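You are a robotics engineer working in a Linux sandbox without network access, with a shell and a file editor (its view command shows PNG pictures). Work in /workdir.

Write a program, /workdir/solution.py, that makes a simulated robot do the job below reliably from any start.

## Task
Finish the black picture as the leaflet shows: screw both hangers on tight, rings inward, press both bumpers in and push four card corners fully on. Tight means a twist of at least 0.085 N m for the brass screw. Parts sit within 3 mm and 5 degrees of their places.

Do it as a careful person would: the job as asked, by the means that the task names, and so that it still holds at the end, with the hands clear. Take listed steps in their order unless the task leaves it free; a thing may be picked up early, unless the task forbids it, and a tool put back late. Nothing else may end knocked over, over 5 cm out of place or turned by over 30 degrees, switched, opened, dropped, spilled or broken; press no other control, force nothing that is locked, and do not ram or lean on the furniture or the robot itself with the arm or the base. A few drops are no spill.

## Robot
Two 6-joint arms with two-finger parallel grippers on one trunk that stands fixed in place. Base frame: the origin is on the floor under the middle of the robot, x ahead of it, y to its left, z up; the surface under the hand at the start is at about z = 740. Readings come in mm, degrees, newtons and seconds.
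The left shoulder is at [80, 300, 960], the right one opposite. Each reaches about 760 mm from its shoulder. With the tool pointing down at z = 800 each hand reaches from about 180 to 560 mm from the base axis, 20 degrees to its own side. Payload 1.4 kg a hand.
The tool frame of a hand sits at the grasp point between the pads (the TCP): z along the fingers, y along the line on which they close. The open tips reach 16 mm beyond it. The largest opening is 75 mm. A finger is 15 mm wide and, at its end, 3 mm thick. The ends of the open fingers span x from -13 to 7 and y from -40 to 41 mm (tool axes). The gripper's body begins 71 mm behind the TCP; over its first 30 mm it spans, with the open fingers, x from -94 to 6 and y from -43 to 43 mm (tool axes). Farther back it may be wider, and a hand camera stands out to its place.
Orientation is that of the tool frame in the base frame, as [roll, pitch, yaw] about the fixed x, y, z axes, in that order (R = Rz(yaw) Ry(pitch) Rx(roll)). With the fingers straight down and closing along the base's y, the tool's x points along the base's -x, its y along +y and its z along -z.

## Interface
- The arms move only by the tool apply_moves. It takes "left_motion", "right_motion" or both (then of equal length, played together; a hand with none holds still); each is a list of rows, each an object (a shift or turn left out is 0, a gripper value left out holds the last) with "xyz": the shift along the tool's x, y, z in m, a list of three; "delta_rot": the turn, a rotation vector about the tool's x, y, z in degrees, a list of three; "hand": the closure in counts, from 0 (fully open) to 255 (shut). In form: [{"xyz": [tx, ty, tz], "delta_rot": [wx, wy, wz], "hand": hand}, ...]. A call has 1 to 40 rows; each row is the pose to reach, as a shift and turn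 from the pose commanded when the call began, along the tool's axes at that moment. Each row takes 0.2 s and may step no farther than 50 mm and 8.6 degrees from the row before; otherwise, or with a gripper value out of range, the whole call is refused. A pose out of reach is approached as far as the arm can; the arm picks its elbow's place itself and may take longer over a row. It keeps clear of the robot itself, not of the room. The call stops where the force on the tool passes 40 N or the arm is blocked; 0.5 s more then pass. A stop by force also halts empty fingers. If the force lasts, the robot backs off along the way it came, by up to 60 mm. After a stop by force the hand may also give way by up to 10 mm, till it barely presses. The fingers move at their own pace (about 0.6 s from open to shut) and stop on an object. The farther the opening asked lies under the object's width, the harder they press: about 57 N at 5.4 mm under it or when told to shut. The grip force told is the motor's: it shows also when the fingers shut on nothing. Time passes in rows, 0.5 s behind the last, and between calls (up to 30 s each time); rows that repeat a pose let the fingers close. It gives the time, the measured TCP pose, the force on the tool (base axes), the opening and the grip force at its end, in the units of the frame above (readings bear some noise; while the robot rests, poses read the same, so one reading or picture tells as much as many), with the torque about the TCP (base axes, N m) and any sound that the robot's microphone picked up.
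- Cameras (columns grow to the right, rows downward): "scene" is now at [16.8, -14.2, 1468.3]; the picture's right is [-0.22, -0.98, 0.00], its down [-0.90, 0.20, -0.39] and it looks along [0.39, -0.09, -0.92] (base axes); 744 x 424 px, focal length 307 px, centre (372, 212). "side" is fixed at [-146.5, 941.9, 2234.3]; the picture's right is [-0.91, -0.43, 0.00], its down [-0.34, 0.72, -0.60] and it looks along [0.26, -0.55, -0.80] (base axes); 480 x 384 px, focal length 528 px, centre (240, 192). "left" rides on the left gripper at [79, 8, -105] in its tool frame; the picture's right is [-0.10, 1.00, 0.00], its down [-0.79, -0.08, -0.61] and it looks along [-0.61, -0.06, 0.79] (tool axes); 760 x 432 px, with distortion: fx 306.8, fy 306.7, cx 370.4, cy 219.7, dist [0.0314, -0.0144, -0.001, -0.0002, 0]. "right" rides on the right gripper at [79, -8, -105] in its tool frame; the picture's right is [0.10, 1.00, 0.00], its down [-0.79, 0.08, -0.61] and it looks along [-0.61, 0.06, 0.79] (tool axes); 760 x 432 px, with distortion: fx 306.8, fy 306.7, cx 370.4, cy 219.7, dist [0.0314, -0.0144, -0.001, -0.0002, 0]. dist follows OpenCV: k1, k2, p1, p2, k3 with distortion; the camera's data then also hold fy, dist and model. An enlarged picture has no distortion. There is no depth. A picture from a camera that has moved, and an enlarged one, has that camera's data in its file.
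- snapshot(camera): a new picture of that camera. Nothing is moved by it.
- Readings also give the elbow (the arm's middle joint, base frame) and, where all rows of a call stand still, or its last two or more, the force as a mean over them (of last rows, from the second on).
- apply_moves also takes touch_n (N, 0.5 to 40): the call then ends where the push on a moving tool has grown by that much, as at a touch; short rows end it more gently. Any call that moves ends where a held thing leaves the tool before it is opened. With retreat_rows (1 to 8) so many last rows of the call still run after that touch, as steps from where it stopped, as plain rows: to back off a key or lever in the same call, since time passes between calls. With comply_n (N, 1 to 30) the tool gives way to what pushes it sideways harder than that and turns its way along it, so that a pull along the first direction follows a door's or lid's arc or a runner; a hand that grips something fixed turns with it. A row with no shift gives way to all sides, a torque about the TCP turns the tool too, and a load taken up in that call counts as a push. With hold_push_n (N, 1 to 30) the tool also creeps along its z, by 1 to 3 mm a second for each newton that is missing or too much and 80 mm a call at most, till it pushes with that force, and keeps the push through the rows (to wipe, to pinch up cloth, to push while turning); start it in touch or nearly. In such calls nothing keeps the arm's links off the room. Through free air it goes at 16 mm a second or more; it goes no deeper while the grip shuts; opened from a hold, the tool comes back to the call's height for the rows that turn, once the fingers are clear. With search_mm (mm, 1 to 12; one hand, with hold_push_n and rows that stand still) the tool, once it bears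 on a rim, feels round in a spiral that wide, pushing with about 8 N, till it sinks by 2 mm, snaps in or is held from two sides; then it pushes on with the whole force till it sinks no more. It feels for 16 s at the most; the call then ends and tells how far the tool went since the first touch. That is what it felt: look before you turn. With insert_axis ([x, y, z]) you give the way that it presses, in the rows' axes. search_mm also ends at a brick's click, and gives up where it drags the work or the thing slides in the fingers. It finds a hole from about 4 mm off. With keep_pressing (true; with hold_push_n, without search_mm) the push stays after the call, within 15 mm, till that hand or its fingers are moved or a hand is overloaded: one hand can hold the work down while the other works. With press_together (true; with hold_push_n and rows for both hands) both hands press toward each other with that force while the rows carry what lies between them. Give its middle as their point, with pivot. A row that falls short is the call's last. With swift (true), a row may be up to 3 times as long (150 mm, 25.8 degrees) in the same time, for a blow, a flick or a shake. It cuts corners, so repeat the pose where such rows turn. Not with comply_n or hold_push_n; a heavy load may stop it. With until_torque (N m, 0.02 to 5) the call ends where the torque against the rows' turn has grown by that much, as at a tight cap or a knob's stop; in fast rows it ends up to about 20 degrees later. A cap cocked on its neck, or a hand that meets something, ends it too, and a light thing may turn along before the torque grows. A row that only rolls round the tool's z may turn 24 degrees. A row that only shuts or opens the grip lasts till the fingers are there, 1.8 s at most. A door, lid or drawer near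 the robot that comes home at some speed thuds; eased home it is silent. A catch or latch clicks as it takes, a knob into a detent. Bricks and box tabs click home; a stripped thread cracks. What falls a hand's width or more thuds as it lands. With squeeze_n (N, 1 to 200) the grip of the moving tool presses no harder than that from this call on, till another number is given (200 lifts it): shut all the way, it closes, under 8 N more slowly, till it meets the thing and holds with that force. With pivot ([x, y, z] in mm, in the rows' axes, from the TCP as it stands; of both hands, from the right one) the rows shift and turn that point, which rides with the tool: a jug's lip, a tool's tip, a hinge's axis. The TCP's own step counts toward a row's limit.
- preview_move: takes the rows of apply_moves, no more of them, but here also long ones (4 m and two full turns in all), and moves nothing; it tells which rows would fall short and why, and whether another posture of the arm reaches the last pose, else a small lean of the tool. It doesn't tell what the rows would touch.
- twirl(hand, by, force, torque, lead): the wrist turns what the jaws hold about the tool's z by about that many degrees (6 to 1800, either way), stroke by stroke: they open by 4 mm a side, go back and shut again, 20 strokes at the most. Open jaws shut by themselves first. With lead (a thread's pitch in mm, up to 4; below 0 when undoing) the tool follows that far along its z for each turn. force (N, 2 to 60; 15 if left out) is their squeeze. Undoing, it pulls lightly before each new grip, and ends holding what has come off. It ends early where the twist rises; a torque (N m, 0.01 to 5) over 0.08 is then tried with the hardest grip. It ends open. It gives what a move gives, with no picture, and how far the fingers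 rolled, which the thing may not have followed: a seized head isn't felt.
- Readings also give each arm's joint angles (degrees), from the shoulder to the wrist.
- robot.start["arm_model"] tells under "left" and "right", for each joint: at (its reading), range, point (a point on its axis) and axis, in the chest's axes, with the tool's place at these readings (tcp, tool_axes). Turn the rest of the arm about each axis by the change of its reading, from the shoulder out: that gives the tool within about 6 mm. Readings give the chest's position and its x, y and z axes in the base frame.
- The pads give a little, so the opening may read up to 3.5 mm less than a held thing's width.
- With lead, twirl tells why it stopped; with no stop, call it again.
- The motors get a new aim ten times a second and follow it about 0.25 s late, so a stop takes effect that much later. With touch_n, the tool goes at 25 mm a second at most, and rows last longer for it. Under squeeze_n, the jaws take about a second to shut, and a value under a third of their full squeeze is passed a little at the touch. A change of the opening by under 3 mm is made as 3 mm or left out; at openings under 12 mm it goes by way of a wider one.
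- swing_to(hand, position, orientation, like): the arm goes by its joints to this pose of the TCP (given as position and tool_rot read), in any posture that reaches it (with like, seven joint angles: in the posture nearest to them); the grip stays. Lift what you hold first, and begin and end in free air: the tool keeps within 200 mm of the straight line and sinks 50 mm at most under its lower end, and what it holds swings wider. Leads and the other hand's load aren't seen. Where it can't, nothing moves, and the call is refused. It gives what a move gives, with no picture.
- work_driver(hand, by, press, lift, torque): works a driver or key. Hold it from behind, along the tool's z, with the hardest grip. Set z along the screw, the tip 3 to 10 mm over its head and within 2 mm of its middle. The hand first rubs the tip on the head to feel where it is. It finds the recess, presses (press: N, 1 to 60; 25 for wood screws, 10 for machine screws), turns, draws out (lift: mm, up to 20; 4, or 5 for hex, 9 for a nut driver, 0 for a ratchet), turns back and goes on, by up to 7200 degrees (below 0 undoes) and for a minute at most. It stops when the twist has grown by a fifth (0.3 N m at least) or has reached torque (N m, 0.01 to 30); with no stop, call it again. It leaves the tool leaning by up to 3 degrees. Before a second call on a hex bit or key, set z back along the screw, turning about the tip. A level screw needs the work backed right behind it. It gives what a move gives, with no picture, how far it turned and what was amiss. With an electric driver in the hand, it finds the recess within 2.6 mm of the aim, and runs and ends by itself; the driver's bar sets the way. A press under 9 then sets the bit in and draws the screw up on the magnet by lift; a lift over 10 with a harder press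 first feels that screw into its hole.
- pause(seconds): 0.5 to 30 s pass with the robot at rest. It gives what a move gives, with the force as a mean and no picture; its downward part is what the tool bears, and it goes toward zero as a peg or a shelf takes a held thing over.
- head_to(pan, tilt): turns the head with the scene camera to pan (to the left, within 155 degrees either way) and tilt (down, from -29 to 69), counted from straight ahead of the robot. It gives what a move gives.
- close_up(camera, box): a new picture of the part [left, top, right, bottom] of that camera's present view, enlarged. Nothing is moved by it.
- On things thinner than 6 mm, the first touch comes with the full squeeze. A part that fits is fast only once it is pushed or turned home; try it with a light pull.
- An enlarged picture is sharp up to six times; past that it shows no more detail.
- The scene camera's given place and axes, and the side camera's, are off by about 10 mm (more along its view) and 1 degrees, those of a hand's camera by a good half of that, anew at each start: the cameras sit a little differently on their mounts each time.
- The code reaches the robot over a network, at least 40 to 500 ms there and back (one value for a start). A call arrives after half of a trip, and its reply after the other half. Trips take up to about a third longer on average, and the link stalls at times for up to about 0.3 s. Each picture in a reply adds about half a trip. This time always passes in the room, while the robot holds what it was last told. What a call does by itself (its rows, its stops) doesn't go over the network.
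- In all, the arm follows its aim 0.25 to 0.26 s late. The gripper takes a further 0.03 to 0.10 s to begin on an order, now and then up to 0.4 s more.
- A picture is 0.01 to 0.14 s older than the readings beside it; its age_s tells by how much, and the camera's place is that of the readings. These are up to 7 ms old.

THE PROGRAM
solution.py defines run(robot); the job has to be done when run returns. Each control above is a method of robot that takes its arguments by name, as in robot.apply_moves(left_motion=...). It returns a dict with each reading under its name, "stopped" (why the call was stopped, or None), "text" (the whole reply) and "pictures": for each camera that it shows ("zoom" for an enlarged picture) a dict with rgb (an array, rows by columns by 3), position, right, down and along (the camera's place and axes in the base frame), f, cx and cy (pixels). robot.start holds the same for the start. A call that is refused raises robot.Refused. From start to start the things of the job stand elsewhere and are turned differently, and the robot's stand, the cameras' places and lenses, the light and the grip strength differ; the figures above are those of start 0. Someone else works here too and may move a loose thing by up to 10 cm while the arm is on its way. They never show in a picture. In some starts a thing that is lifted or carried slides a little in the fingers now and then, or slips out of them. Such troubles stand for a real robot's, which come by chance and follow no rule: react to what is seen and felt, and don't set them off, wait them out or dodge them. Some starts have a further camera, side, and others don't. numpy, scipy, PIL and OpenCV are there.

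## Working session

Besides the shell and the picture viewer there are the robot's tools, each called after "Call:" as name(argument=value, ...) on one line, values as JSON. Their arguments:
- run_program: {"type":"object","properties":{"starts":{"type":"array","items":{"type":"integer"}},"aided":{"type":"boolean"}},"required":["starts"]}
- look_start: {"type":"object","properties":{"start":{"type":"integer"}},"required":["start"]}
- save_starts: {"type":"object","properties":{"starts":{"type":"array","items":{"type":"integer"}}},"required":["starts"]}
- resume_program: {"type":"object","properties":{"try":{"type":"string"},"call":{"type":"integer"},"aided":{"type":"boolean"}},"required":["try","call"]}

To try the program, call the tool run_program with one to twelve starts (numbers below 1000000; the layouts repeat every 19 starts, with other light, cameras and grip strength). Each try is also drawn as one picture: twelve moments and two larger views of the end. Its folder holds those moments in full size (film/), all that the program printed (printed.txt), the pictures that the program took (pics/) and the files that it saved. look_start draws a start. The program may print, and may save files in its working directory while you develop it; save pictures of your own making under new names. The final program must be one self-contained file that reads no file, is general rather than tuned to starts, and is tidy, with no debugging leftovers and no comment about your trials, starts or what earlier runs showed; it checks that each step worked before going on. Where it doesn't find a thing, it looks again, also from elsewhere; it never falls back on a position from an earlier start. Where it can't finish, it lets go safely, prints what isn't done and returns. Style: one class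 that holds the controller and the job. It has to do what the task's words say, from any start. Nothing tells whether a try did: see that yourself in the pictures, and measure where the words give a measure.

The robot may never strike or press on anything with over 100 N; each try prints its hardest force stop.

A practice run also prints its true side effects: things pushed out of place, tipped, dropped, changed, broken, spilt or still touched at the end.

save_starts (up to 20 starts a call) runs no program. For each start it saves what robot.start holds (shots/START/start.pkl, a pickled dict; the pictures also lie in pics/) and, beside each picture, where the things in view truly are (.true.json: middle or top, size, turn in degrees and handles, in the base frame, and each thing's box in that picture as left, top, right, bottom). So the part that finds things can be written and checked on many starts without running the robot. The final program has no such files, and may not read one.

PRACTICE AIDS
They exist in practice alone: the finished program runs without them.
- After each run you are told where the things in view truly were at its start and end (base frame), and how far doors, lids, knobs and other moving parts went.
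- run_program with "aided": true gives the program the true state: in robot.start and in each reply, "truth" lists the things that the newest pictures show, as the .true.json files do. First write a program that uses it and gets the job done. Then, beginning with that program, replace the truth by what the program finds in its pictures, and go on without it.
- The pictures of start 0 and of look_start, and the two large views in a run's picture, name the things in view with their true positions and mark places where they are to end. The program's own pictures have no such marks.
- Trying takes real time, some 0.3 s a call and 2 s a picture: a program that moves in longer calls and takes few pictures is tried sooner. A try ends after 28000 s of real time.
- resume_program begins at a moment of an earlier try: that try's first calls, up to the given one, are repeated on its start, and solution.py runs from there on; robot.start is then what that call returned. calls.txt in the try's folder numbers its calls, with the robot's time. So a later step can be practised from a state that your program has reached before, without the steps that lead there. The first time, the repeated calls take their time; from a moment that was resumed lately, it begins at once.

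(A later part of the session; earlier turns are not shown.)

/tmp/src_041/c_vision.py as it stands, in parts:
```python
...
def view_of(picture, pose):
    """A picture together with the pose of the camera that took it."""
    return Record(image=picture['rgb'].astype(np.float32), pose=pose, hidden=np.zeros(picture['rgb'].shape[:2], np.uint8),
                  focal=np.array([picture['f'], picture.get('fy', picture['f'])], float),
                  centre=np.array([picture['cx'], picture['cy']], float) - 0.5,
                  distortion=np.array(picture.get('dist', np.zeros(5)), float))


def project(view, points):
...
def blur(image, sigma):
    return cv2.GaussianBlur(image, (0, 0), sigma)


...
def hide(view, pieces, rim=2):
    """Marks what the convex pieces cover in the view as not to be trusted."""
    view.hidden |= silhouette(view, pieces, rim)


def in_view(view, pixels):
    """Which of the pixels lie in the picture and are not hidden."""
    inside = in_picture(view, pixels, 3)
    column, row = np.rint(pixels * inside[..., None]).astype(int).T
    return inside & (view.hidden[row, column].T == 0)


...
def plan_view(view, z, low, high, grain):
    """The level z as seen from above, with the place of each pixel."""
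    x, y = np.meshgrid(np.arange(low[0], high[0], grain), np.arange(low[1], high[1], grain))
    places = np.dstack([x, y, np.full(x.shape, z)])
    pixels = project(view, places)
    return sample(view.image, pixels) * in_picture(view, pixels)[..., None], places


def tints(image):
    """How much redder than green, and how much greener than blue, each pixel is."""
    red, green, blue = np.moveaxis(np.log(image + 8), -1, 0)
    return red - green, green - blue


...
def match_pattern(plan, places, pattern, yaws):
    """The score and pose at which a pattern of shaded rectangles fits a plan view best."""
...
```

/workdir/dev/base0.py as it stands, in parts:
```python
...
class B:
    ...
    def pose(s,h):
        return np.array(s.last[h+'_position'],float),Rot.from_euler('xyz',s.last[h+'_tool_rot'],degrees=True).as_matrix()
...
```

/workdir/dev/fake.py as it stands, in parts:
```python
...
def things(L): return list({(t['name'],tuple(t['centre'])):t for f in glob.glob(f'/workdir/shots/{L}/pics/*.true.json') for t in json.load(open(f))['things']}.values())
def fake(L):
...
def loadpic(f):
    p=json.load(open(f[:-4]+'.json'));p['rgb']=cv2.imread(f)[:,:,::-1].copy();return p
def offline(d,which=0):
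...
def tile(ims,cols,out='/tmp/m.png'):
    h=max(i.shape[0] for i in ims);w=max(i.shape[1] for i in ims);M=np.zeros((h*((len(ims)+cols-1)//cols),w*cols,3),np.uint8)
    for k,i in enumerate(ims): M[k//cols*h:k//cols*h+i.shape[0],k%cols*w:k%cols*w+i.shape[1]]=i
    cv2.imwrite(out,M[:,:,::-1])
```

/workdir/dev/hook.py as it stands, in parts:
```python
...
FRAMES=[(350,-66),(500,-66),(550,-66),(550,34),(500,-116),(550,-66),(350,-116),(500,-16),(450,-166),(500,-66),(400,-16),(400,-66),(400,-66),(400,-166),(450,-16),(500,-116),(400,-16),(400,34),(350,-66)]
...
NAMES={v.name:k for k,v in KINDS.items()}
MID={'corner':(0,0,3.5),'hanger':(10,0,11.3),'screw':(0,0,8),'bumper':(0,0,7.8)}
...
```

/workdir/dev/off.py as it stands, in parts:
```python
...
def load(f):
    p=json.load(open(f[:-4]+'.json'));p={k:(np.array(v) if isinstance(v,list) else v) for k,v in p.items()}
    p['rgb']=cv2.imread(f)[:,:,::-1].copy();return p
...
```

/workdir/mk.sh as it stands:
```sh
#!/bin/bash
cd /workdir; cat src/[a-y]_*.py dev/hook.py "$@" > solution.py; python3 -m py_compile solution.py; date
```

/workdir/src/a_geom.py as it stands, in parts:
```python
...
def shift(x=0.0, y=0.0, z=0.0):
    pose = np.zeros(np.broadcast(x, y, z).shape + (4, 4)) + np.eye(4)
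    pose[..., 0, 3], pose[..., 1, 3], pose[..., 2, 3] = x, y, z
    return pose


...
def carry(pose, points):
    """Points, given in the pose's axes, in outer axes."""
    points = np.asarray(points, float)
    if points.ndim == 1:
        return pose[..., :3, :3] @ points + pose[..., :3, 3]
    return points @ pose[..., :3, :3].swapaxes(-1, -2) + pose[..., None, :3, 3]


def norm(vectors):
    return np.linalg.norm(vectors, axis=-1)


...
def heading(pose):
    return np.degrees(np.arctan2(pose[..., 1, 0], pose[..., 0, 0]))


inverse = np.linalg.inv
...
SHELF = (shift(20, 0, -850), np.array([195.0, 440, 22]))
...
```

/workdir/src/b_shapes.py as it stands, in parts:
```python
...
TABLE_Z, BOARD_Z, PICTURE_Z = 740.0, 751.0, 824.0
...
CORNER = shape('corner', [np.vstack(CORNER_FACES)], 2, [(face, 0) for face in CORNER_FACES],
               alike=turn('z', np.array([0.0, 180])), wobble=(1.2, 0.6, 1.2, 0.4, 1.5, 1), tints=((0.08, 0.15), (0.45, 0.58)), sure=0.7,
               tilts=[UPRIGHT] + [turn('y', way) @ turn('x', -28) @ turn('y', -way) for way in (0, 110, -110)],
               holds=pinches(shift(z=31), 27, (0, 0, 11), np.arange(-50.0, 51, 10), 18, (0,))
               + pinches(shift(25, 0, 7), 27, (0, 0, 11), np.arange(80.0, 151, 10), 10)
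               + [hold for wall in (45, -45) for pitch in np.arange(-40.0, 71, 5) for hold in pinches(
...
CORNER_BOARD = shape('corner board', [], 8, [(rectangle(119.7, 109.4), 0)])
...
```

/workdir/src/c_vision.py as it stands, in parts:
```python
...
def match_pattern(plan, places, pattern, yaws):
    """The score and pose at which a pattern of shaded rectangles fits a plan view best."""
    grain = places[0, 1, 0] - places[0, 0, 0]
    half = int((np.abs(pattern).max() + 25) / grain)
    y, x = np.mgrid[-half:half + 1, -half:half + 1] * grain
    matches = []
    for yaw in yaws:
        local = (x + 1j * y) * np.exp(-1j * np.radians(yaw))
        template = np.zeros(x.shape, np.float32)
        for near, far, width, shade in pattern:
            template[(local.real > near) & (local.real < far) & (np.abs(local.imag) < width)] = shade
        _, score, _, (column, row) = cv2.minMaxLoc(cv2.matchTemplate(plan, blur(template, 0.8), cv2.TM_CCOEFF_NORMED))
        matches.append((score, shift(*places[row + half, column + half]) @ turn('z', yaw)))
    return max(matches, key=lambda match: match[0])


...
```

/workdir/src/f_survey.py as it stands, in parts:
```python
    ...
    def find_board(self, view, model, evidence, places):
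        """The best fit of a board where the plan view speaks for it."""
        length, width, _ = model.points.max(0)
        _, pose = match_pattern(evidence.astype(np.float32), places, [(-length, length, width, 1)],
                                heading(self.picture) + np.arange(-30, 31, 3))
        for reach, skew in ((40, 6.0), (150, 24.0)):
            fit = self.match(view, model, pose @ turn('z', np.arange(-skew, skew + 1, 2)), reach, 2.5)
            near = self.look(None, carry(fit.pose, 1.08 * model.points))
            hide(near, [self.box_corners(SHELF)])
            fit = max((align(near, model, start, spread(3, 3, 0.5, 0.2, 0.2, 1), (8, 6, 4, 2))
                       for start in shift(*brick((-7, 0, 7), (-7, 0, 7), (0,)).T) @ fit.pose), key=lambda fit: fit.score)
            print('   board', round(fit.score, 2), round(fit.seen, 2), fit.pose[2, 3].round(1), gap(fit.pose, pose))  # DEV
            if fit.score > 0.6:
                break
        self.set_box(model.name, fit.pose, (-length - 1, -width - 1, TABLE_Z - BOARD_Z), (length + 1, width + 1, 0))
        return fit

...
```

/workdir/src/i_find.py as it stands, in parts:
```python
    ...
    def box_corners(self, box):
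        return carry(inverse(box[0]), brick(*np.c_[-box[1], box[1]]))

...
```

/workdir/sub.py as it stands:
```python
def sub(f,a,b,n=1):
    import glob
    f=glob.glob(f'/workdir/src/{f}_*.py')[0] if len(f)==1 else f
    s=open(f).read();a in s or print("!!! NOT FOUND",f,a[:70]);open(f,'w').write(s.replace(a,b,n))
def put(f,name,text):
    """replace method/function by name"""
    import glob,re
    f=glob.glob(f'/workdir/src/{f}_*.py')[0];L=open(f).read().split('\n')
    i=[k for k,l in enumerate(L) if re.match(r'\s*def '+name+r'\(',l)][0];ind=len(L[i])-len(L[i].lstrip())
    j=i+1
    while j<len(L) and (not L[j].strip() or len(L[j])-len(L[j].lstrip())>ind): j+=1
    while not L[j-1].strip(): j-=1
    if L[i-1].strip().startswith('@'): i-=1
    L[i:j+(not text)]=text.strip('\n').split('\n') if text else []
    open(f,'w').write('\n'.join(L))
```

View /tmp/m.png

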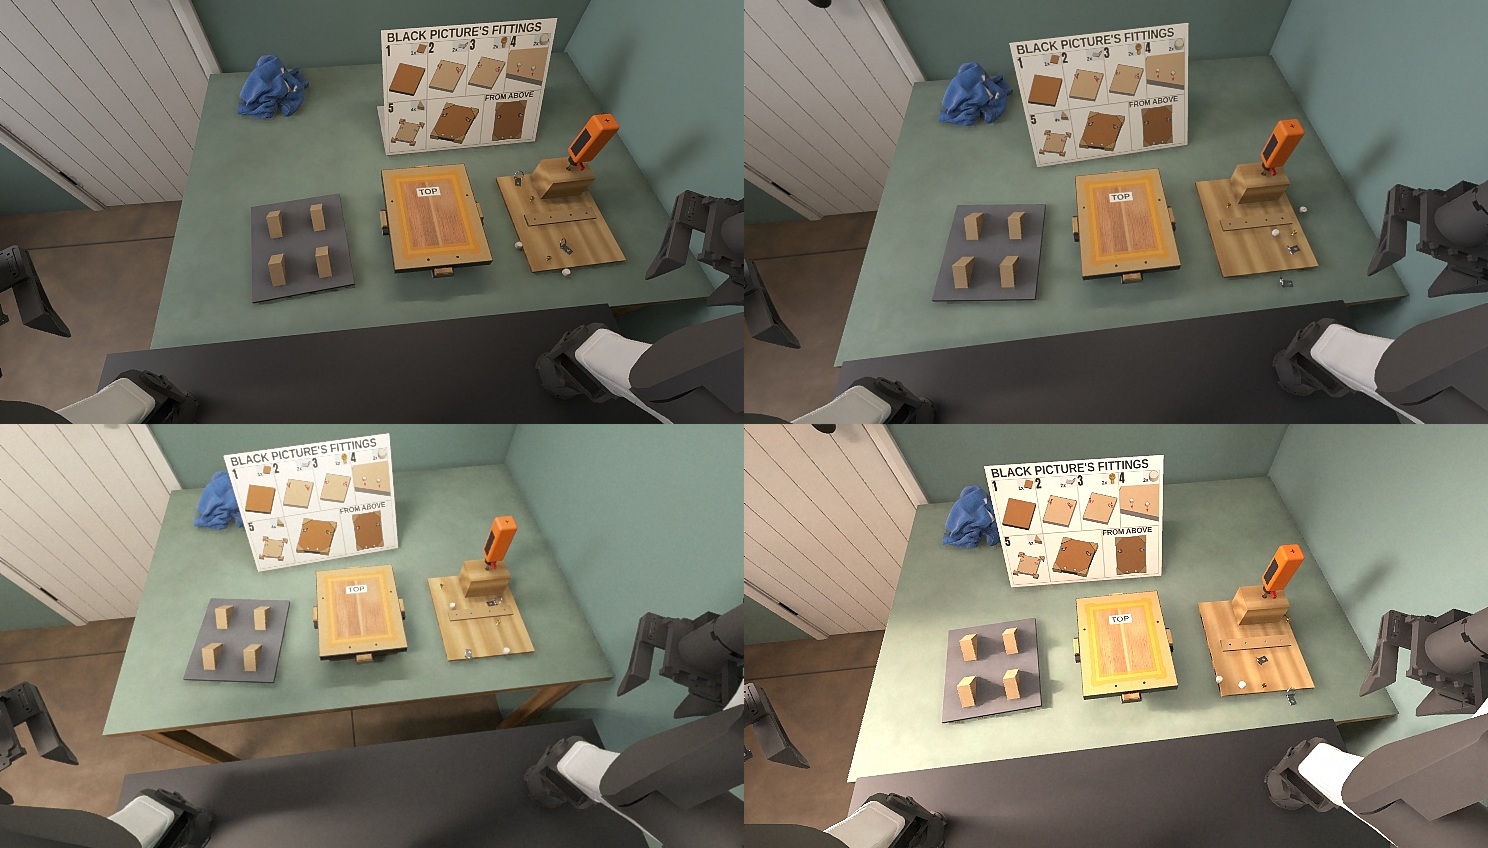

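```bash
cd /workdir; cat > /tmp/t.py <<'E'
exec(open('dev/fake.py').read())
ims=[]
for s in (70,69,64,68):
    V=pickle.load(open(f'runs/044_start{s}/views.pkl','rb'))
    view=view_of(loadpic(f'runs/044_start{s}/pics/005_scene.png'),V[2]['pose'])
    P=shift(*FRAMES[s%19],824)
    job=fake(s%19)
    hide(view,[job.box_corners(SHELF)],4)
    plan, places = plan_view(view, BOARD_Z, P[:2, 3] - (330, 620), P[:2, 3] + (330, 620), 4)
    along, across, _ = np.moveaxis(np.abs(carry(inverse(P), places)), -1, 0)
    red, yellow = tints(blur(plan, 0.8))
    beside = (across > 150) & (along < 180)
    table = beside & (red <= np.percentile(red[beside], 25))
    red, yellow = red - np.median(red[table]), yellow - np.median(yellow[table])
    grey = beside * np.clip(red / 0.08, 0, 1) * np.clip(-yellow / 0.08, 0, 1)
    vis=in_view(view,project(view,places))
    ims+= [plan.astype(np.uint8),np.dstack([grey*255,grey*255,vis*100]).astype(np.uint8)]
tile(ims,8)
E
python3 /tmp/t.py; grep -n "SHELF" src/*.py
```

```text
src/a_geom.py:101:SHELF = (shift(20, 0, -850), np.array([195.0, 440, 22]))
src/d_motion.py:114:        room = (self.box_distance(SHELF, centres) - radii).min(1)
src/d_motion.py:140:        boxes = [SHELF] + [box for name, box in self.boxes.items() if name not in ignore]
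src/f_survey.py:76:            hide(near, [self.box_corners(SHELF)])
src/i_find.py:8:        pieces = [self.box_corners(box) for box in [SHELF] + [box for name, box in self.boxes.items() if name in tall]]
```

View /tmp/m.png

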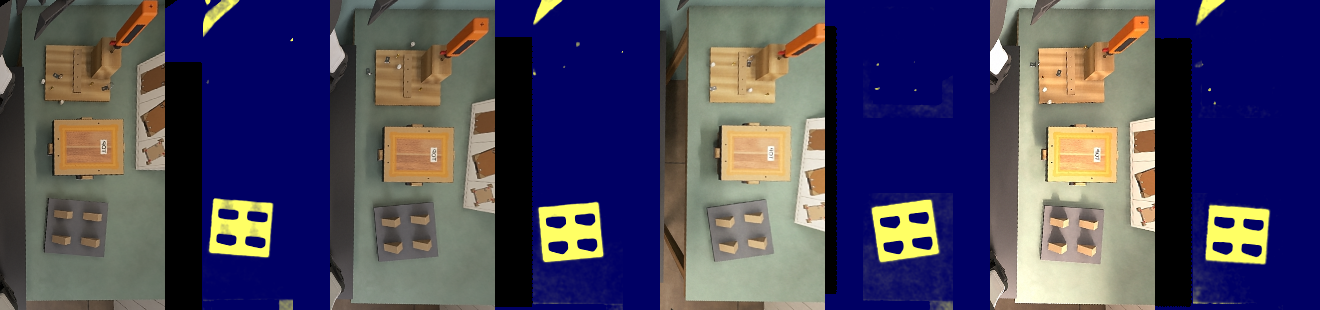

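```bash
cd /workdir; cat >> /tmp/t.py <<'E'
for s in (70,69,64,68):
    V=pickle.load(open(f'runs/044_start{s}/views.pkl','rb'))
    view=view_of(loadpic(f'runs/044_start{s}/pics/005_scene.png'),V[2]['pose'])
    P=shift(*FRAMES[s%19],824)
    plan, places = plan_view(view, BOARD_Z, P[:2, 3] - (330, 620), P[:2, 3] + (330, 620), 4)
    along, across, _ = np.moveaxis(np.abs(carry(inverse(P), places)), -1, 0)
    red, yellow = tints(blur(plan, 0.8))
    beside = (across > 150) & (along < 180)
    table = beside & (red <= np.percentile(red[beside], 25))
    red, yellow = red - np.median(red[table]), yellow - np.median(yellow[table])
    grey = beside * np.clip(red / 0.08, 0, 1) * np.clip(-yellow / 0.08, 0, 1)
    length, width, _ = CORNER_BOARD.points.max(0)
    sc,p=match_pattern(grey.astype(np.float32), places, [(-length, length, width, 1)],np.arange(-30, 31, 3));print(s,sc,p[:3,3],heading(p))
E
python3 /tmp/t.py
```

```text
70 1.0 [ 418. -550.  751.] -29.999999999999996
69 1.0 [434. -54. 751.] -29.999999999999996
64 0.6632691025733948 [490. 284. 751.] -9.0
68 0.6982696056365967 [398. 250. 751.] 3.0000000000000004
```

```bash
cd /workdir; cat > /tmp/e.py <<'E'
exec(open('/workdir/sub.py').read())
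sub('c',"""    y, x = np.mgrid[-half:half + 1, -half:half + 1] * grain
    matches = []""","""    y, x = np.mgrid[-half:half + 1, -half:half + 1] * grain
    plan = (plan + 0.02 * (np.indices(plan.shape).sum(0) % 2)).astype(np.float32)  # a blank area would fit anything
    matches = []""")
sub('f',"match_pattern(evidence.astype(np.float32), places, [(-length, length, width, 1)],\n                                heading","match_pattern(evidence, places, [(-length, length, width, 1)], heading")
E
python3 /tmp/e.py; python3 /tmp/t.py; grep -n "def frame_of" -A12 dev/hook.py; grep -n "^MID\|^NAMES" dev/hook.py
cat > /tmp/t2.py <<'E'
exec(open('dev/fake.py').read())
for s in (64,66,68,69,71,72,73,74,75,76,82):
    job,get=offline(f'044_start{s}',-1);F=shift(*FRAMES[s%19],824);T0=things(s%19);o=[]
    for p in job.parts:
        if p.pose is None: o.append(p.name+' NONE');continue
        c=carry(F@inverse(job.picture)@p.pose,MID[p.model.name]);C=[t for t in T0 if t['name']==NAMES[p.model.name]]
        if not C: o.append(p.name+' notruth');continue
        t=min(C,key=lambda t:norm(t['centre']-c))
        tilt=np.degrees(np.arccos(np.clip(p.pose[2,2],-1,1)))+90*(p.model is CORNER)
        if norm(t['centre']-c)>4 or abs(tilt-t['tilt'])>20: o.append(f"{p.name} {c-t['centre']} {tilt:.0f}/{t['tilt']} n{len(C)}")
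    print(s,s%19,o,get.n)
E
python3 /tmp/t2.py
```

```text
70 0.7196565270423889 [374. 126. 751.] 3.0000000000000004
69 0.6888986229896545 [370. 242. 751.] -6.000000000000001
64 0.6631132364273071 [490. 284. 751.] -9.0
68 0.6981148719787598 [398. 250. 751.] 3.0000000000000004
92:def frame_of(job):
93-    t=[t for t in job.robot.things if 'black picture' in t['name']]
94-    if t: job.F=shift(*t[0]['centre'][:2],824)@turn('z',(t[0]['yaw']+45)%90-45)
95-    return getattr(job,'F',None)
96-def true_offset(job,part):
97-    if not job.robot.things: return
98-    F=frame_of(job);goal=carry(part.seat,MID[part.model.name]);T=[t for t in job.robot.things if t['name']==NAMES[part.model.name]]
99-    if T and F is not None:
100-        t=min(T,key=lambda t:norm(carry(inverse(F),t['centre'])-goal));print('      TRUE',carry(inverse(F),t['centre'])-goal,'yaw',t['yaw'],'tilt',t['tilt']);return 1
101-def truth(job,*names):
102-    F=frame_of(job)
103-    for t in job.robot.things:
104-        if F is not None and any(n in t['name'] for n in names) and norm(t['centre'][:2]-F[:2,3])<190: print('      TRUTH',t['name'][-12:],carry(inverse(F),t.get('pivot',t['centre'])),t.get('yaw'),t.get('tilt'),t.get('now',''),t.get('axis',''))
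90:NAMES={v.name:k for k,v in KINDS.items()}
91:MID={'corner':(0,0,3.5),'hanger':(10,0,11.3),'screw':(0,0,8),'bumper':(0,0,7.8)}
64 7 ['left hanger [-3.9   2.16  5.89] 0/0 n2', 'right bumper [148.29 100.21  -0.57] 0/0 n1'] 11
66 9 ['right screw [-206.16  -56.87   -0.35] 0/0 n1'] 18
68 11 [] 11
69 12 [] 22
71 14 [] 8
72 15 ['right screw [  9.28  -5.43 -11.08] 0/0 n2'] 11
73 16 [] 14
74 17 ['left hanger [  4.47  -4.63 -10.64] 1/0 n2'] 9
75 18 ['right hanger [116.73 379.9   -9.99] 80/0 n2', 'left bumper notruth', 'right bumper notruth'] 17
76 0 [] 9
82 6 ['right hanger [ 168.4  -355.59  -11.24] 1/0 n2', 'right bumper [-194.63 -118.26  -11.23] 1/0 n1'] 17
```

```bash
cd /workdir; cat src/i_find.py
```

```text
    # ------------------------------------------------------------ finding the loose parts

    def box_corners(self, box):
        return carry(inverse(box[0]), brick(*np.c_[-box[1], box[1]]))

    def mask_room(self, view, tall=('leaflet', 'driver', 'block')):
        """Hides the robot and the tall things in the view."""
        pieces = [self.box_corners(box) for box in [SHELF] + [box for name, box in self.boxes.items() if name in tall]]
        for arm in self.arms:
            _, shoulder, elbow, _ = arm_frames(arm.side, arm.joints)
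            if norm(view.pose[:3, 3] - self.tool(arm)[:3, 3]) > 160:
                balls = np.vstack([np.c_[self.spheres(arm, arm.joints)], beads(shoulder - (0, 0, 50), elbow, 7, 45)])
                pieces += [ball[:3] + circle(ball[3] + 4) @ view.pose[:3, :3].T for ball in balls]
        for piece in pieces:
            piece = np.linspace(piece[:, None], piece, 9).reshape(-1, 3) if len(piece) == 8 else piece
            ahead = carry(inverse(view.pose), piece)[:, 2] > 25
            hide(view, [piece[ahead]] if ahead.sum() > 2 else [])
        return view

    def level_under(self, points):
        """The height of what a part would rest on at these places."""
        levels = np.full(np.shape(points)[:-1], TABLE_Z)
        for name in ('parts board', 'corner board', 'rack', 'block', 'picture'):
            bottom, top = self.box_corners(self.boxes[name])[:, 2].reshape(4, 2).mean(0)
            over = self.box_distance(self.boxes[name], points * (1, 1, 0) + (0, 0, top - 2)) < 0
            levels[over & (points[..., 2] > bottom - 15)] = top
        return levels

    def footings(self, view, pixel, model):
        """The places at which the part could stand to show at the pixel."""
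        places, around = [], np.vstack([np.zeros(3), circle(0.4 * model.radius + 2, count=6)])
        line = np.vstack([on_level(view, pixel, z) for z in np.arange(TABLE_Z, PICTURE_Z + 30, 4)])
        for level in np.unique(self.level_under(line[:, None] + around)):
            middle = on_level(view, pixel, level + 0.45 * model.radius + 2)[0]
            if level in self.level_under(middle + around) and self.in_sight(view.pose[:3, 3], middle, ('fence',), -6):
                places.append(shift(*middle[:2], level))
        return places

    @staticmethod
    def shows_stem(view, pose):
        """Whether a bumper on end has its stem up; its other end is smooth."""
        middle = carry(pose, (0, 0, 10.8)) + (0, 0, 5.3)
        near = aimed_view(view, middle, np.clip(5.3 * unit(view.pose[:3, 3] - middle)[2] - 1.5, 1.3, 2.9), 0.4)
        shade = np.log(blur(near.image.mean(2), 0.8) + 8)
        ramp = np.c_[np.indices(shade.shape).reshape(2, -1).T, np.ones(shade.size)]
        return np.std(shade.ravel() - ramp @ np.linalg.pinv(ramp) @ shade.ravel()) > 0.05

    def identify(self, view, model, pixel, guess=None):
        """The best fit of the part near the pixel, posed like the guess or resting in any way."""
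        best, cases = Record(score=0.0), [] if guess is None else [(guess[None], -0.06)]
        for (rank, rest), place in itertools.product(enumerate(model.rests), self.footings(view, pixel, model)):
            yaws = np.arange(0.0, 360 / len(model.alike) if abs(rest[2, 2]) > 0.99 else 360, 12 if model.radius > 15 else 20)
            cases.append((place @ turn('z', yaws) @ rest, 0.08 if rank and model.alike is ROUND else 0))
        reach, level = (0.8 * model.radius, 7) if guess is None else (17, 1.5)
        for poses, handicap in cases:
            for rough, start in search(view, model, poses, reach, model.pitch / 2, 2, level):
                if rough < max(0.25, 0.6 * best.score):
                    continue
                fit = align(view, model, start, spread(2, 2, 2 / level, 2, 2, 6), self.reaches(view, model, start))
                agreement, colour = likeness(view, model, fit.pose)
                fit.model, fit.score = model, 0.35 * fit.score * fit.seen + 0.65 * agreement - handicap
                fit.score -= 2 * norm(np.clip(tints(colour), *model.tints) - tints(colour))
                if model is BUMPER and abs(start[2, 2]) > 0.95 and unit((view.pose - start)[:3, 3])[2] > 0.6:
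                    fit.score += max(handicap, 0) - 0.35 * (self.shows_stem(view, fit.pose) != (start[2, 2] < 0))
                best = max(best, fit, key=lambda fit: fit.score)
        return best

    @staticmethod
    def busy_spots(view):
        """The pixels round which edges run many ways."""
        grain = norm(on_level(view, np.array(view.hidden.shape[::-1]) / 2, BOARD_Z) - view.pose[:3, 3])[0] / view.focal[0]
        field = edge_field(view.image, 5.0) * (view.hidden == 0)
        size, real, imaginary = np.moveaxis(blur(np.dstack([abs(field), field.real, field.imag]), 4 / grain), -1, 0)
        busy = size - np.hypot(real, imaginary)
        peaks = (busy == cv2.dilate(busy, np.ones((int(18 / grain),) * 2))) & (busy > 0.22) & (view.hidden == 0)
        return np.argwhere(peaks)[np.argsort(-busy[peaks]), ::-1].astype(float)[:14]

    def spot(self, view, models):
        """Fits of the models to whatever stands out in the view and is not known."""
        fits = []
        for pixel in self.busy_spots(self.mask_parts(self.mask_room(view))):
            for model in models:
                fit = self.identify(view, model, pixel)
                if fit.score > model.sure - 0.15:
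                    print('   spot', model.name, fit.pose[:3, 3], fit.pose[2, 2].round(2), round(fit.score, 2), 'v', view.index)  # DEV
                    fits.append(fit)
                if fit.score > 0.75:
                    break
        return fits

    def claim(self, fits, allowance):
        """Gives the best of the fits to the parts whose places aren't known."""
        for fit in sorted(fits, key=lambda fit: -fit.score):
            model, middle = fit.model, carry(fit.pose, fit.model.middle)
            doubt = 0.1 * sum(norm(middle - place) < 12 for place in self.let_downs) + 0.7 * allowance * (middle[2] > PICTURE_Z)
            taken = any(norm(middle - carry(part.pose, part.model.middle)) < 0.55 * (model.radius + part.model.radius)
                        for part in self.parts if part.pose is not None and {model.name, part.model.name} != {'hanger', 'screw'})
            missing = [part for part in self.parts if part.model is model and part.pose is None]
            if missing and not taken and fit.score - doubt > model.sure - allowance:
                min(missing, key=lambda part: norm(part.hint - middle)).pose = fit.pose

    def scan(self, parts, by_hand=False):
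        """Looks for the parts round their hints with the scene camera, and then with the hands' where that can't see."""
        models = [model for model in (SCREW, BUMPER, HANGER, CORNER) if any(part.model is model for part in parts)]
        radius = max(model.radius for model in models)
        places = carry(self.picture, np.vstack([brick(np.arange(-220, 221, 20), np.arange(-560, 521, 20), (0,)),
                                                brick((-115, -90, -60, 60, 90, 115), (-92, -75, -55, 55, 75, 92), (-80,))]))
        places[:, 2] = self.level_under(places) + 8
        chance = sum(np.exp(-(norm((places - part.hint)[:, :2]) / width)**2) * 170 / width
                     for part in parts if part.pose is None for width in (70, 170))
        unseen, fits = np.ones(len(places)), []
        for hand_held, reach in ((False, 55 + 1.8 * radius), (True, 60 + radius))[:1 + by_hand]:
            untried = hand_held | self.in_sight(np.broadcast_to(self.scene_pose[:3, 3], places.shape), places, margin=0)
            for _ in range(10):
                wanted = [model for model in models if any(part.model is model and part.pose is None for part in parts)]
                worth = chance * unseen * untried
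                gain = np.exp(-(norm(places[:, None] - places) / reach)**6) @ worth * (1 + 0.1 * self.random.random(len(places)))
                if not wanted or gain.max() < 0.5:
                    break
                centre = places[gain.argmax()]
                near = norm(places - centre) < 0.7 * reach
                arm = self.peer(centre, places[near], worth[near]) if hand_held else None
                untried &= ~near
                if arm or not hand_held:
                    view = self.look(arm, centre + brick((-reach, reach), (-reach, reach), (0,)))
                    fits += self.spot(view, wanted)
                    self.claim(fits, 0)
                    shown = in_view(view, project(view, places[:, None] + circle(radius, count=6))).all(1)
                    shown &= self.in_sight(np.broadcast_to(view.pose[:3, 3], places.shape), places, margin=8)
                    unseen[shown], untried[shown] = 0.08, False
            self.claim(fits, 0.15 if hand_held == by_hand else 0.04)

    def peer(self, centre, places, worth):
        """Takes a hand's camera to where it best sees these places round the centre. Gives the arm, or None."""
        choices = []
        for arm in self.arms:
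            self.park(self.other(arm))
            joints, cameras = self.viewpoints(arm, centre, (230.0, 280.0), 18, ('picture',))
            shown = sum(share * self.in_sight(cameras[:, :3, 3], place, margin=8) for place, share in zip(places, worth))
            merits = shown / (worth.sum() + 0.01) - 0.3 * cameras[:, 2, 2] - self.effort(arm, joints) / 1000
            choices += zip(merits, itertools.repeat(arm), joints)
        for _, arm, joints in sorted(choices, key=lambda choice: -choice[0])[:3]:
            if self.travel(arm, joints, FULL_OPENING):
                return arm
        return None
```

```bash
cd /workdir; grep -n "blank area" src/c_vision.py; echo "STAGES='msbc';MAXT=10" > /tmp/st.py; ./mk.sh dev/full.py /tmp/st.py; python3 -c "import ast;ast.parse(open('solution.py').read())"; cat dev/full.py; nproc
```

```text
284:    plan = (plan + 0.02 * (np.indices(plan.shape).sum(0) % 2)).astype(np.float32)  # a blank area would fit anything
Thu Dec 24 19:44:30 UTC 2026
STAGES='msbc';MAXT=8
def skipped(job,step,part): return {'mount_hanger':'m','tighten':'s','fit_bumper':'b','fit_corner':'c'}[step.__name__] not in STAGES
def trouble_seen(job):
    print('TROUBLE');checkpoint(job);job.troubles=getattr(job,'troubles',0)+1
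    if job.troubles>=MAXT: raise KeyError('too many troubles')
def experiment(robot):
    job=PictureFitter(robot)
    try: job.run()
    finally:
        checkpoint(job)
        for p in job.parts: print('FINAL',p.name,None if p.pose is None else job.offset(p),p.setbacks);true_offset(job,p)
2
```

Call:
run_program(starts=[85,87,88,89], aided=true)

```text
start 85: the program ran to its end; ended at 1060 s after 694 calls; force stops 0; side effects: none; picture: runs/045_start85/film.png
truly, at the start (base frame, mm): corner protector middle [458.0, 307.0, 754.0], turned 173.0 degrees; corner protector middle [446.0, 208.0, 754.0], turned 173.0 degrees; corner protector middle [561.0, 194.0, 754.0], turned 173.0 degrees; corner protector middle [573.0, 293.0, 754.0], turned 173.0 degrees; strap hanger middle [444.0, -359.0, 762.0], turned -37.0 degrees; strap hanger middle [427.0, -434.0, 762.0], turned -56.0 degrees; brass screw middle [596.0, -284.0, 759.0], turned 158.0 degrees; wall bumper middle [603.0, -333.0, 759.0], turned 106.0 degrees; wall bumper middle [387.0, -304.0, 759.0], turned -77.0 degrees; corner board middle [510.0, 251.0, 745.0], turned -97.0 degrees; electric cross screwdriver middle [573.0, -418.0, 910.0], turned -91.0 degrees; way bar (green end pushed in: it drives in; red: o middle [568.0, -418.0, 859.0], slid to 5.0 (shut -5.0, open 5.0); hanger board middle [489.0, -388.0, 748.0], turned -91.0 degrees; electric cross screwdriver shaft middle [573.0, -419.0, 806.0], turned to -0.0 degrees (shut 0.0, open 360.0); tool block middle [573.0, -419.0, 786.0], turned -91.0 degrees
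truly, at the end (base frame, mm): corner protector middle [590.0, -140.0, 813.0], turned -179.0 degrees; corner protector middle [386.0, 9.0, 813.0], turned 1.0 degrees; corner protector middle [388.0, -143.0, 813.0], turned 91.0 degrees; corner protector middle [587.0, 12.0, 813.0], turned -179.0 degrees; strap hanger middle [524.0, -141.0, 835.0], turned 92.0 degrees; strap hanger middle [522.0, 9.0, 835.0], turned -89.0 degrees; brass screw middle [524.0, -150.0, 821.0], turned -178.0 degrees; wall bumper middle [378.0, -97.0, 826.0], turned -45.0 degrees; brass screw middle [521.0, 20.0, 821.0], turned 165.0 degrees; wall bumper middle [377.0, -37.0, 826.0], turned -39.0 degrees; hanger board middle [489.0, -388.0, 748.0], turned -91.0 degrees; electric cross screwdriver middle [571.0, -421.0, 910.0], turned -91.0 degrees; way bar (green end pushed in: it drives in; red: o middle [567.0, -420.0, 859.0], slid to 5.0 (shut -5.0, open 5.0)
truly, parts that move: way bar (green end pushed in: it drives in; red: o slides from -5 (shut) to 5 (open) mm: 5 at the start, 5 to 5 on the way, 5 at the end; electric cross screwdriver shaft turns from 0 (shut) to 360 (open) degrees: -0 at the start, -4435.3 to -0 on the way, -4435.2 at the end

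start 87: the program ran to its end; ended at 959 s after 481 calls; force stops 0; side effects: none; picture: runs/045_start87/film.png
truly, at the start (base frame, mm): corner protector middle [345.0, 296.0, 754.0], turned -177.0 degrees; corner protector middle [351.0, 197.0, 754.0], turned -177.0 degrees; corner protector middle [466.0, 203.0, 754.0], turned -177.0 degrees; corner protector middle [461.0, 303.0, 754.0], turned -177.0 degrees; strap hanger middle [246.0, -437.0, 751.0], turned 1.0 degrees; strap hanger middle [340.0, -392.0, 762.0], turned 107.0 degrees; brass screw middle [440.0, -496.0, 759.0], turned -157.0 degrees; wall bumper middle [283.0, -327.0, 759.0], turned 4.0 degrees; brass screw middle [274.0, -375.0, 759.0], turned 72.0 degrees; wall bumper middle [302.0, -278.0, 759.0], turned 47.0 degrees; electric cross screwdriver middle [476.0, -422.0, 910.0], turned -92.0 degrees; hanger board middle [393.0, -390.0, 748.0], turned -92.0 degrees; tool block middle [477.0, -423.0, 786.0], turned -92.0 degrees; corner board middle [406.0, 250.0, 745.0], turned -87.0 degrees; black picture frame middle [400.0, -66.0, 813.0], turned -90.0 degrees; picture cradle middle [400.0, -66.0, 777.0], turned -90.0 degrees
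truly, at the end (base frame, mm): corner protector middle [345.0, 296.0, 754.0], turned -177.0 degrees; corner protector middle [351.0, 197.0, 754.0], turned -177.0 degrees; corner protector middle [466.0, 203.0, 754.0], turned -177.0 degrees; corner protector middle [461.0, 303.0, 754.0], turned -177.0 degrees; strap hanger middle [435.0, -142.0, 835.0], turned 90.0 degrees; strap hanger middle [443.0, -10.0, 835.0], turned -73.0 degrees; brass screw middle [435.0, -152.0, 831.0], turned -158.0 degrees; wall bumper middle [283.0, -327.0, 759.0], turned 4.0 degrees; brass screw middle [274.0, -375.0, 759.0], turned 72.0 degrees; wall bumper middle [302.0, -278.0, 759.0], turned 47.0 degrees; electric cross screwdriver middle [476.0, -422.0, 910.0], turned -92.0 degrees; way bar (green end pushed in: it drives in; red: o middle [471.0, -422.0, 859.0], slid to 5.0 (shut -5.0, open 5.0); hanger board middle [393.0, -390.0, 748.0], turned -92.0 degrees; electric cross screwdriver shaft middle [476.0, -422.0, 806.0], turned to 0.1 degrees (shut 0.0, open 360.0); tool block middle [477.0, -423.0, 786.0], turned -92.0 degrees; corner board middle [406.0, 250.0, 745.0], turned -87.0 degrees
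truly, parts that move: way bar (green end pushed in: it drives in; red: o slides from -5 (shut) to 5 (open) mm: 5 at the start, 5 to 5 on the way, 5 at the end; electric cross screwdriver shaft turns from 0 (shut) to 360 (open) degrees: -0 at the start, -0 to 0.1 on the way, 0.1 at the end
EXC

start 88: the program ran to its end; ended at 1391 s after 707 calls; force stops 0; side effects: none; picture: runs/045_start88/film.png
truly, at the start (base frame, mm): corner protector middle [343.0, 294.0, 754.0], turned 174.0 degrees; corner protector middle [333.0, 194.0, 754.0], turned 174.0 degrees; corner protector middle [448.0, 182.0, 754.0], turned 174.0 degrees; corner protector middle [458.0, 282.0, 754.0], turned 174.0 degrees; strap hanger middle [238.0, -404.0, 751.0], turned 81.0 degrees; strap hanger middle [309.0, -445.0, 762.0], turned 104.0 degrees; brass screw middle [347.0, -461.0, 759.0], turned -130.0 degrees; wall bumper middle [353.0, -419.0, 759.0], turned -36.0 degrees; brass screw middle [439.0, -331.0, 759.0], turned 93.0 degrees; wall bumper middle [413.0, -517.0, 748.0], turned -47.0 degrees; electric cross screwdriver middle [480.0, -410.0, 910.0], turned -90.0 degrees; way bar (green end pushed in: it drives in; red: o middle [475.0, -410.0, 859.0], slid to 5.0 (shut -5.0, open 5.0); black picture frame middle [400.0, -66.0, 813.0], turned -90.0 degrees; corner board middle [395.0, 238.0, 745.0], turned -96.0 degrees; picture cradle middle [400.0, -66.0, 777.0], turned -90.0 degrees; hanger board middle [395.0, -381.0, 748.0], turned -90.0 degrees
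truly, at the end (base frame, mm): corner protector middle [299.0, -141.0, 813.0], turned -1.0 degrees; corner protector middle [300.0, 11.0, 813.0], turned -91.0 degrees; corner protector middle [500.0, -143.0, 813.0], turned 89.0 degrees; corner protector middle [502.0, 9.0, 813.0], turned 179.0 degrees; strap hanger middle [434.0, -142.0, 835.0], turned 89.0 degrees; strap hanger middle [435.0, 10.0, 835.0], turned -92.0 degrees; brass screw middle [434.0, -151.0, 821.0], turned -58.0 degrees; wall bumper middle [290.0, -95.0, 826.0], turned 93.0 degrees; brass screw middle [436.0, 19.0, 821.0], turned 115.0 degrees; wall bumper middle [290.0, -35.0, 826.0], turned 148.0 degrees; electric cross screwdriver middle [477.0, -412.0, 910.0], turned -91.0 degrees; way bar (green end pushed in: it drives in; red: o middle [473.0, -411.0, 859.0], slid to 5.0 (shut -5.0, open 5.0); hanger board middle [395.0, -381.0, 748.0], turned -90.0 degrees; electric cross screwdriver shaft middle [479.0, -411.0, 806.0], turned to -4495.1 degrees (shut 0.0, open 360.0); tool block middle [479.0, -411.0, 786.0], turned -90.0 degrees; corner board middle [395.0, 238.0, 745.0], turned -96.0 degrees
truly, parts that move: way bar (green end pushed in: it drives in; red: o slides from -5 (shut) to 5 (open) mm: 5 at the start, 5 to 5 on the way, 5 at the end; electric cross screwdriver shaft turns from 0 (shut) to 360 (open) degrees: -0 at the start, -4495.1 to -0 on the way, -4495.1 at the end

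start 89: the program ran to its end; ended at 351 s after 183 calls; force stops 0; side effects: none; picture: runs/045_start89/film.png
truly, at the start (base frame, mm): corner protector middle [327.0, 182.0, 754.0], turned -175.0 degrees; corner protector middle [336.0, 82.0, 754.0], turned -175.0 degrees; corner protector middle [451.0, 93.0, 754.0], turned -175.0 degrees; corner protector middle [442.0, 192.0, 754.0], turned -175.0 degrees; strap hanger middle [318.0, -468.0, 762.0], turned 34.0 degrees; strap hanger middle [513.0, -421.0, 762.0], turned -16.0 degrees; brass screw middle [292.0, -417.0, 759.0], turned -151.0 degrees; wall bumper middle [260.0, -451.0, 748.0], turned 76.0 degrees; brass screw middle [449.0, -433.0, 759.0], turned 23.0 degrees; wall bumper middle [335.0, -366.0, 748.0], turned 67.0 degrees; electric cross screwdriver middle [487.0, -509.0, 910.0], turned -88.0 degrees; way bar (green end pushed in: it drives in; red: o middle [482.0, -509.0, 859.0], slid to 5.0 (shut -5.0, open 5.0); black picture frame middle [400.0, -166.0, 813.0], turned -90.0 degrees; hanger board middle [401.0, -482.0, 748.0], turned -88.0 degrees; corner board middle [389.0, 137.0, 745.0], turned -85.0 degrees; tool block middle [487.0, -510.0, 786.0], turned -88.0 degrees
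truly, at the end (base frame, mm): corner protector middle [327.0, 182.0, 754.0], turned -175.0 degrees; corner protector middle [336.0, 82.0, 754.0], turned -175.0 degrees; corner protector middle [451.0, 93.0, 754.0], turned -175.0 degrees; corner protector middle [442.0, 192.0, 754.0], turned -175.0 degrees; strap hanger middle [434.0, -91.0, 835.0], turned -91.0 degrees; strap hanger middle [513.0, -421.0, 762.0], turned -16.0 degrees; brass screw middle [435.0, -81.0, 821.0], turned -66.0 degrees; wall bumper middle [260.0, -451.0, 748.0], turned 76.0 degrees; brass screw middle [449.0, -433.0, 759.0], turned 23.0 degrees; wall bumper middle [335.0, -366.0, 748.0], turned 67.0 degrees; electric cross screwdriver middle [484.0, -511.0, 910.0], turned -90.0 degrees; hanger board middle [401.0, -482.0, 748.0], turned -88.0 degrees; way bar (green end pushed in: it drives in; red: o middle [480.0, -511.0, 859.0], slid to 5.0 (shut -5.0, open 5.0); electric cross screwdriver shaft middle [486.0, -510.0, 806.0], turned to -2263.3 degrees (shut 0.0, open 360.0); tool block middle [486.0, -510.0, 786.0], turned -88.0 degrees; black picture frame middle [400.0, -166.0, 813.0], turned -90.0 degrees
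truly, parts that move: way bar (green end pushed in: it drives in; red: o slides from -5 (shut) to 5 (open) mm: 5 at the start, 5 to 5 on the way, 5 at the end; electric cross screwdriver shaft turns from 0 (shut) to 360 (open) degrees: -0 at the start, -2263.3 to 0.1 on the way, -2263.3 at the end
EXC
```

```bash
cd /workdir; for s in 85 87 88 89; do echo "--- $s"; grep -nE "^STEP|^[a-z ]+: |finished|^wall|Error" runs/045_start$s/out.txt | cut -c1-150; done; tail -n 22 runs/045_start89/out.txt
```

```text
--- 85
25:STEP draw_picture cradle # 40 78.2
31:STEP mount_hanger left screw # 66 119.8
87:STEP mount_hanger right screw # 128 198.7
177:STEP tighten left screw # 237 325.5
233:STEP tighten right screw # 293 417.1
276:STEP fit_bumper left bumper # 347 515.2
301:STEP fit_bumper right bumper # 382 559.8
323:STEP fit_corner upper left corner # 424 617.1
352:STEP fit_corner upper right corner # 496 736.5
381:STEP fit_corner lower left corner # 567 861.8
406:STEP fit_corner lower right corner # 631 966.3
433:STEP inspect left hanger # 688 1058.8
435:STEP inspect right hanger # 689 1058.8
437:STEP inspect upper left corner # 690 1058.8
439:STEP inspect upper right corner # 691 1058.8
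441:STEP inspect lower left corner # 692 1058.8
443:STEP inspect lower right corner # 693 1058.8
445:The picture is finished.
467:wall 2004.6921045780182 cpu 70.635032616 views 257
--- 87
26:STEP draw_picture cradle # 46 113.9
27:STEP mount_hanger left screw # 46 113.9
50:left screw: the hanger is not where it was
89:STEP mount_hanger left screw # 116 360.0
96:left screw: the hanger is not seen in the hand
103:STEP mount_hanger left screw # 139 404.4
110:left screw: the hanger is not seen in the hand
118:STEP mount_hanger left screw # 161 449.3
155:left screw: the hanger is not where it was
161:STEP mount_hanger left screw # 225 552.2
167:left screw: the fingers missed the hanger
182:STEP mount_hanger left screw # 240 574.9
217:left screw: the hanger is not where it was
230:STEP mount_hanger right screw # 285 641.8
348:STEP tighten left screw # 474 940.5
349:left screw: the fingers cannot get there
356:STEP tighten left screw # 479 949.5
357:left screw: the fingers cannot get there
361:STEP tighten left screw # 480 949.5
362:left screw: the fingers cannot get there
366:STEP tighten left screw # 481 949.5
367:left screw: the fingers cannot get there
414:    raise RuntimeError(trouble)
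415:RuntimeError: the fingers cannot get there
421:    try: experiment(spy)
424:    try: job.run()
433:    if job.troubles>=MAXT: raise KeyError('too many troubles')
435:KeyError: 'too many troubles'
436:wall 1676.1100814342499 cpu 255.105235802 views 218
--- 88
37:STEP draw_picture cradle # 48 148.8
38:STEP mount_hanger left screw # 48 148.8
96:STEP mount_hanger right screw # 132 277.3
99:right screw: the hanger is not where it was
106:STEP mount_hanger right screw # 137 293.6
195:STEP tighten left screw # 263 498.7
235:STEP tighten right screw # 308 596.2
285:STEP fit_bumper left bumper # 366 718.8
292:left bumper: the bumper is not seen in the hand
298:STEP fit_bumper left bumper # 383 750.2
327:STEP fit_bumper right bumper # 432 849.2
358:STEP fit_corner upper left corner # 473 925.1
387:STEP fit_corner upper right corner # 533 1050.3
414:STEP fit_corner lower left corner # 593 1169.2
439:STEP fit_corner lower right corner # 644 1270.5
464:STEP inspect left hanger # 701 1385.4
466:STEP inspect right hanger # 702 1385.4
468:STEP inspect upper left corner # 703 1385.4
470:STEP inspect upper right corner # 704 1385.4
472:STEP inspect lower left corner # 705 1385.4
474:STEP inspect lower right corner # 706 1385.4
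476:The picture is finished.
498:wall 2408.597904920578 cpu 141.605770524 views 276
--- 89
27:STEP draw_picture cradle # 40 91.1
28:STEP mount_hanger left screw # 40 91.1
84:STEP mount_hanger right screw # 108 182.8
85:right screw: the fingers cannot get there
92:STEP mount_hanger right screw # 113 194.9
93:right screw: the fingers cannot get there
97:STEP mount_hanger right screw # 114 194.9
98:right screw: the fingers cannot get there
102:STEP mount_hanger right screw # 115 194.9
103:right screw: the fingers cannot get there
107:STEP mount_hanger right screw # 116 194.9
108:right screw: the fingers cannot get there
112:STEP mount_hanger right screw # 117 194.9
113:right screw: the fingers cannot get there
117:STEP tighten left screw # 118 194.9
159:STEP tighten right screw # 168 314.7
160:right screw: the screw is not in its hole
167:STEP tighten right screw # 181 338.0
168:right screw: the fingers cannot get there
172:STEP tighten right screw # 182 338.0
173:right screw: the fingers cannot get there
177:STEP tighten right screw # 183 338.0
178:right screw: the fingers cannot get there
225:    raise RuntimeError(trouble)
226:RuntimeError: the fingers cannot get there
232:    try: experiment(spy)
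235:    try: job.run()
244:    if job.troubles>=MAXT: raise KeyError('too many troubles')
246:KeyError: 'too many troubles'
247:wall 724.6399154663086 cpu 100.825110812 views 86
RuntimeError: the fingers cannot get there

During handling of the above exception, another exception occurred:

Traceback (most recent call last):
  File "solution.py", line 2401, in run
    try: experiment(spy)
         ~~~~~~~~~~^^^^^
  File "solution.py", line 2474, in experiment
    try: job.run()
         ~~~~~~~^^
  File "solution.py", line 2346, in run
    self.attempt(step, part)
    ~~~~~~~~~~~~^^^^^^^^^^^^
  File "solution.py", line 2295, in attempt
    trouble_seen(self)  # DEV
    ~~~~~~~~~~~~^^^^^^
  File "solution.py", line 2471, in trouble_seen
    if job.troubles>=MAXT: raise KeyError('too many troubles')
                           ^^^^^^^^^^^^^^^^^^^^^^^^^^^^^^^^^^^
KeyError: 'too many troubles'
wall 724.6399154663086 cpu 100.825110812 views 86
```

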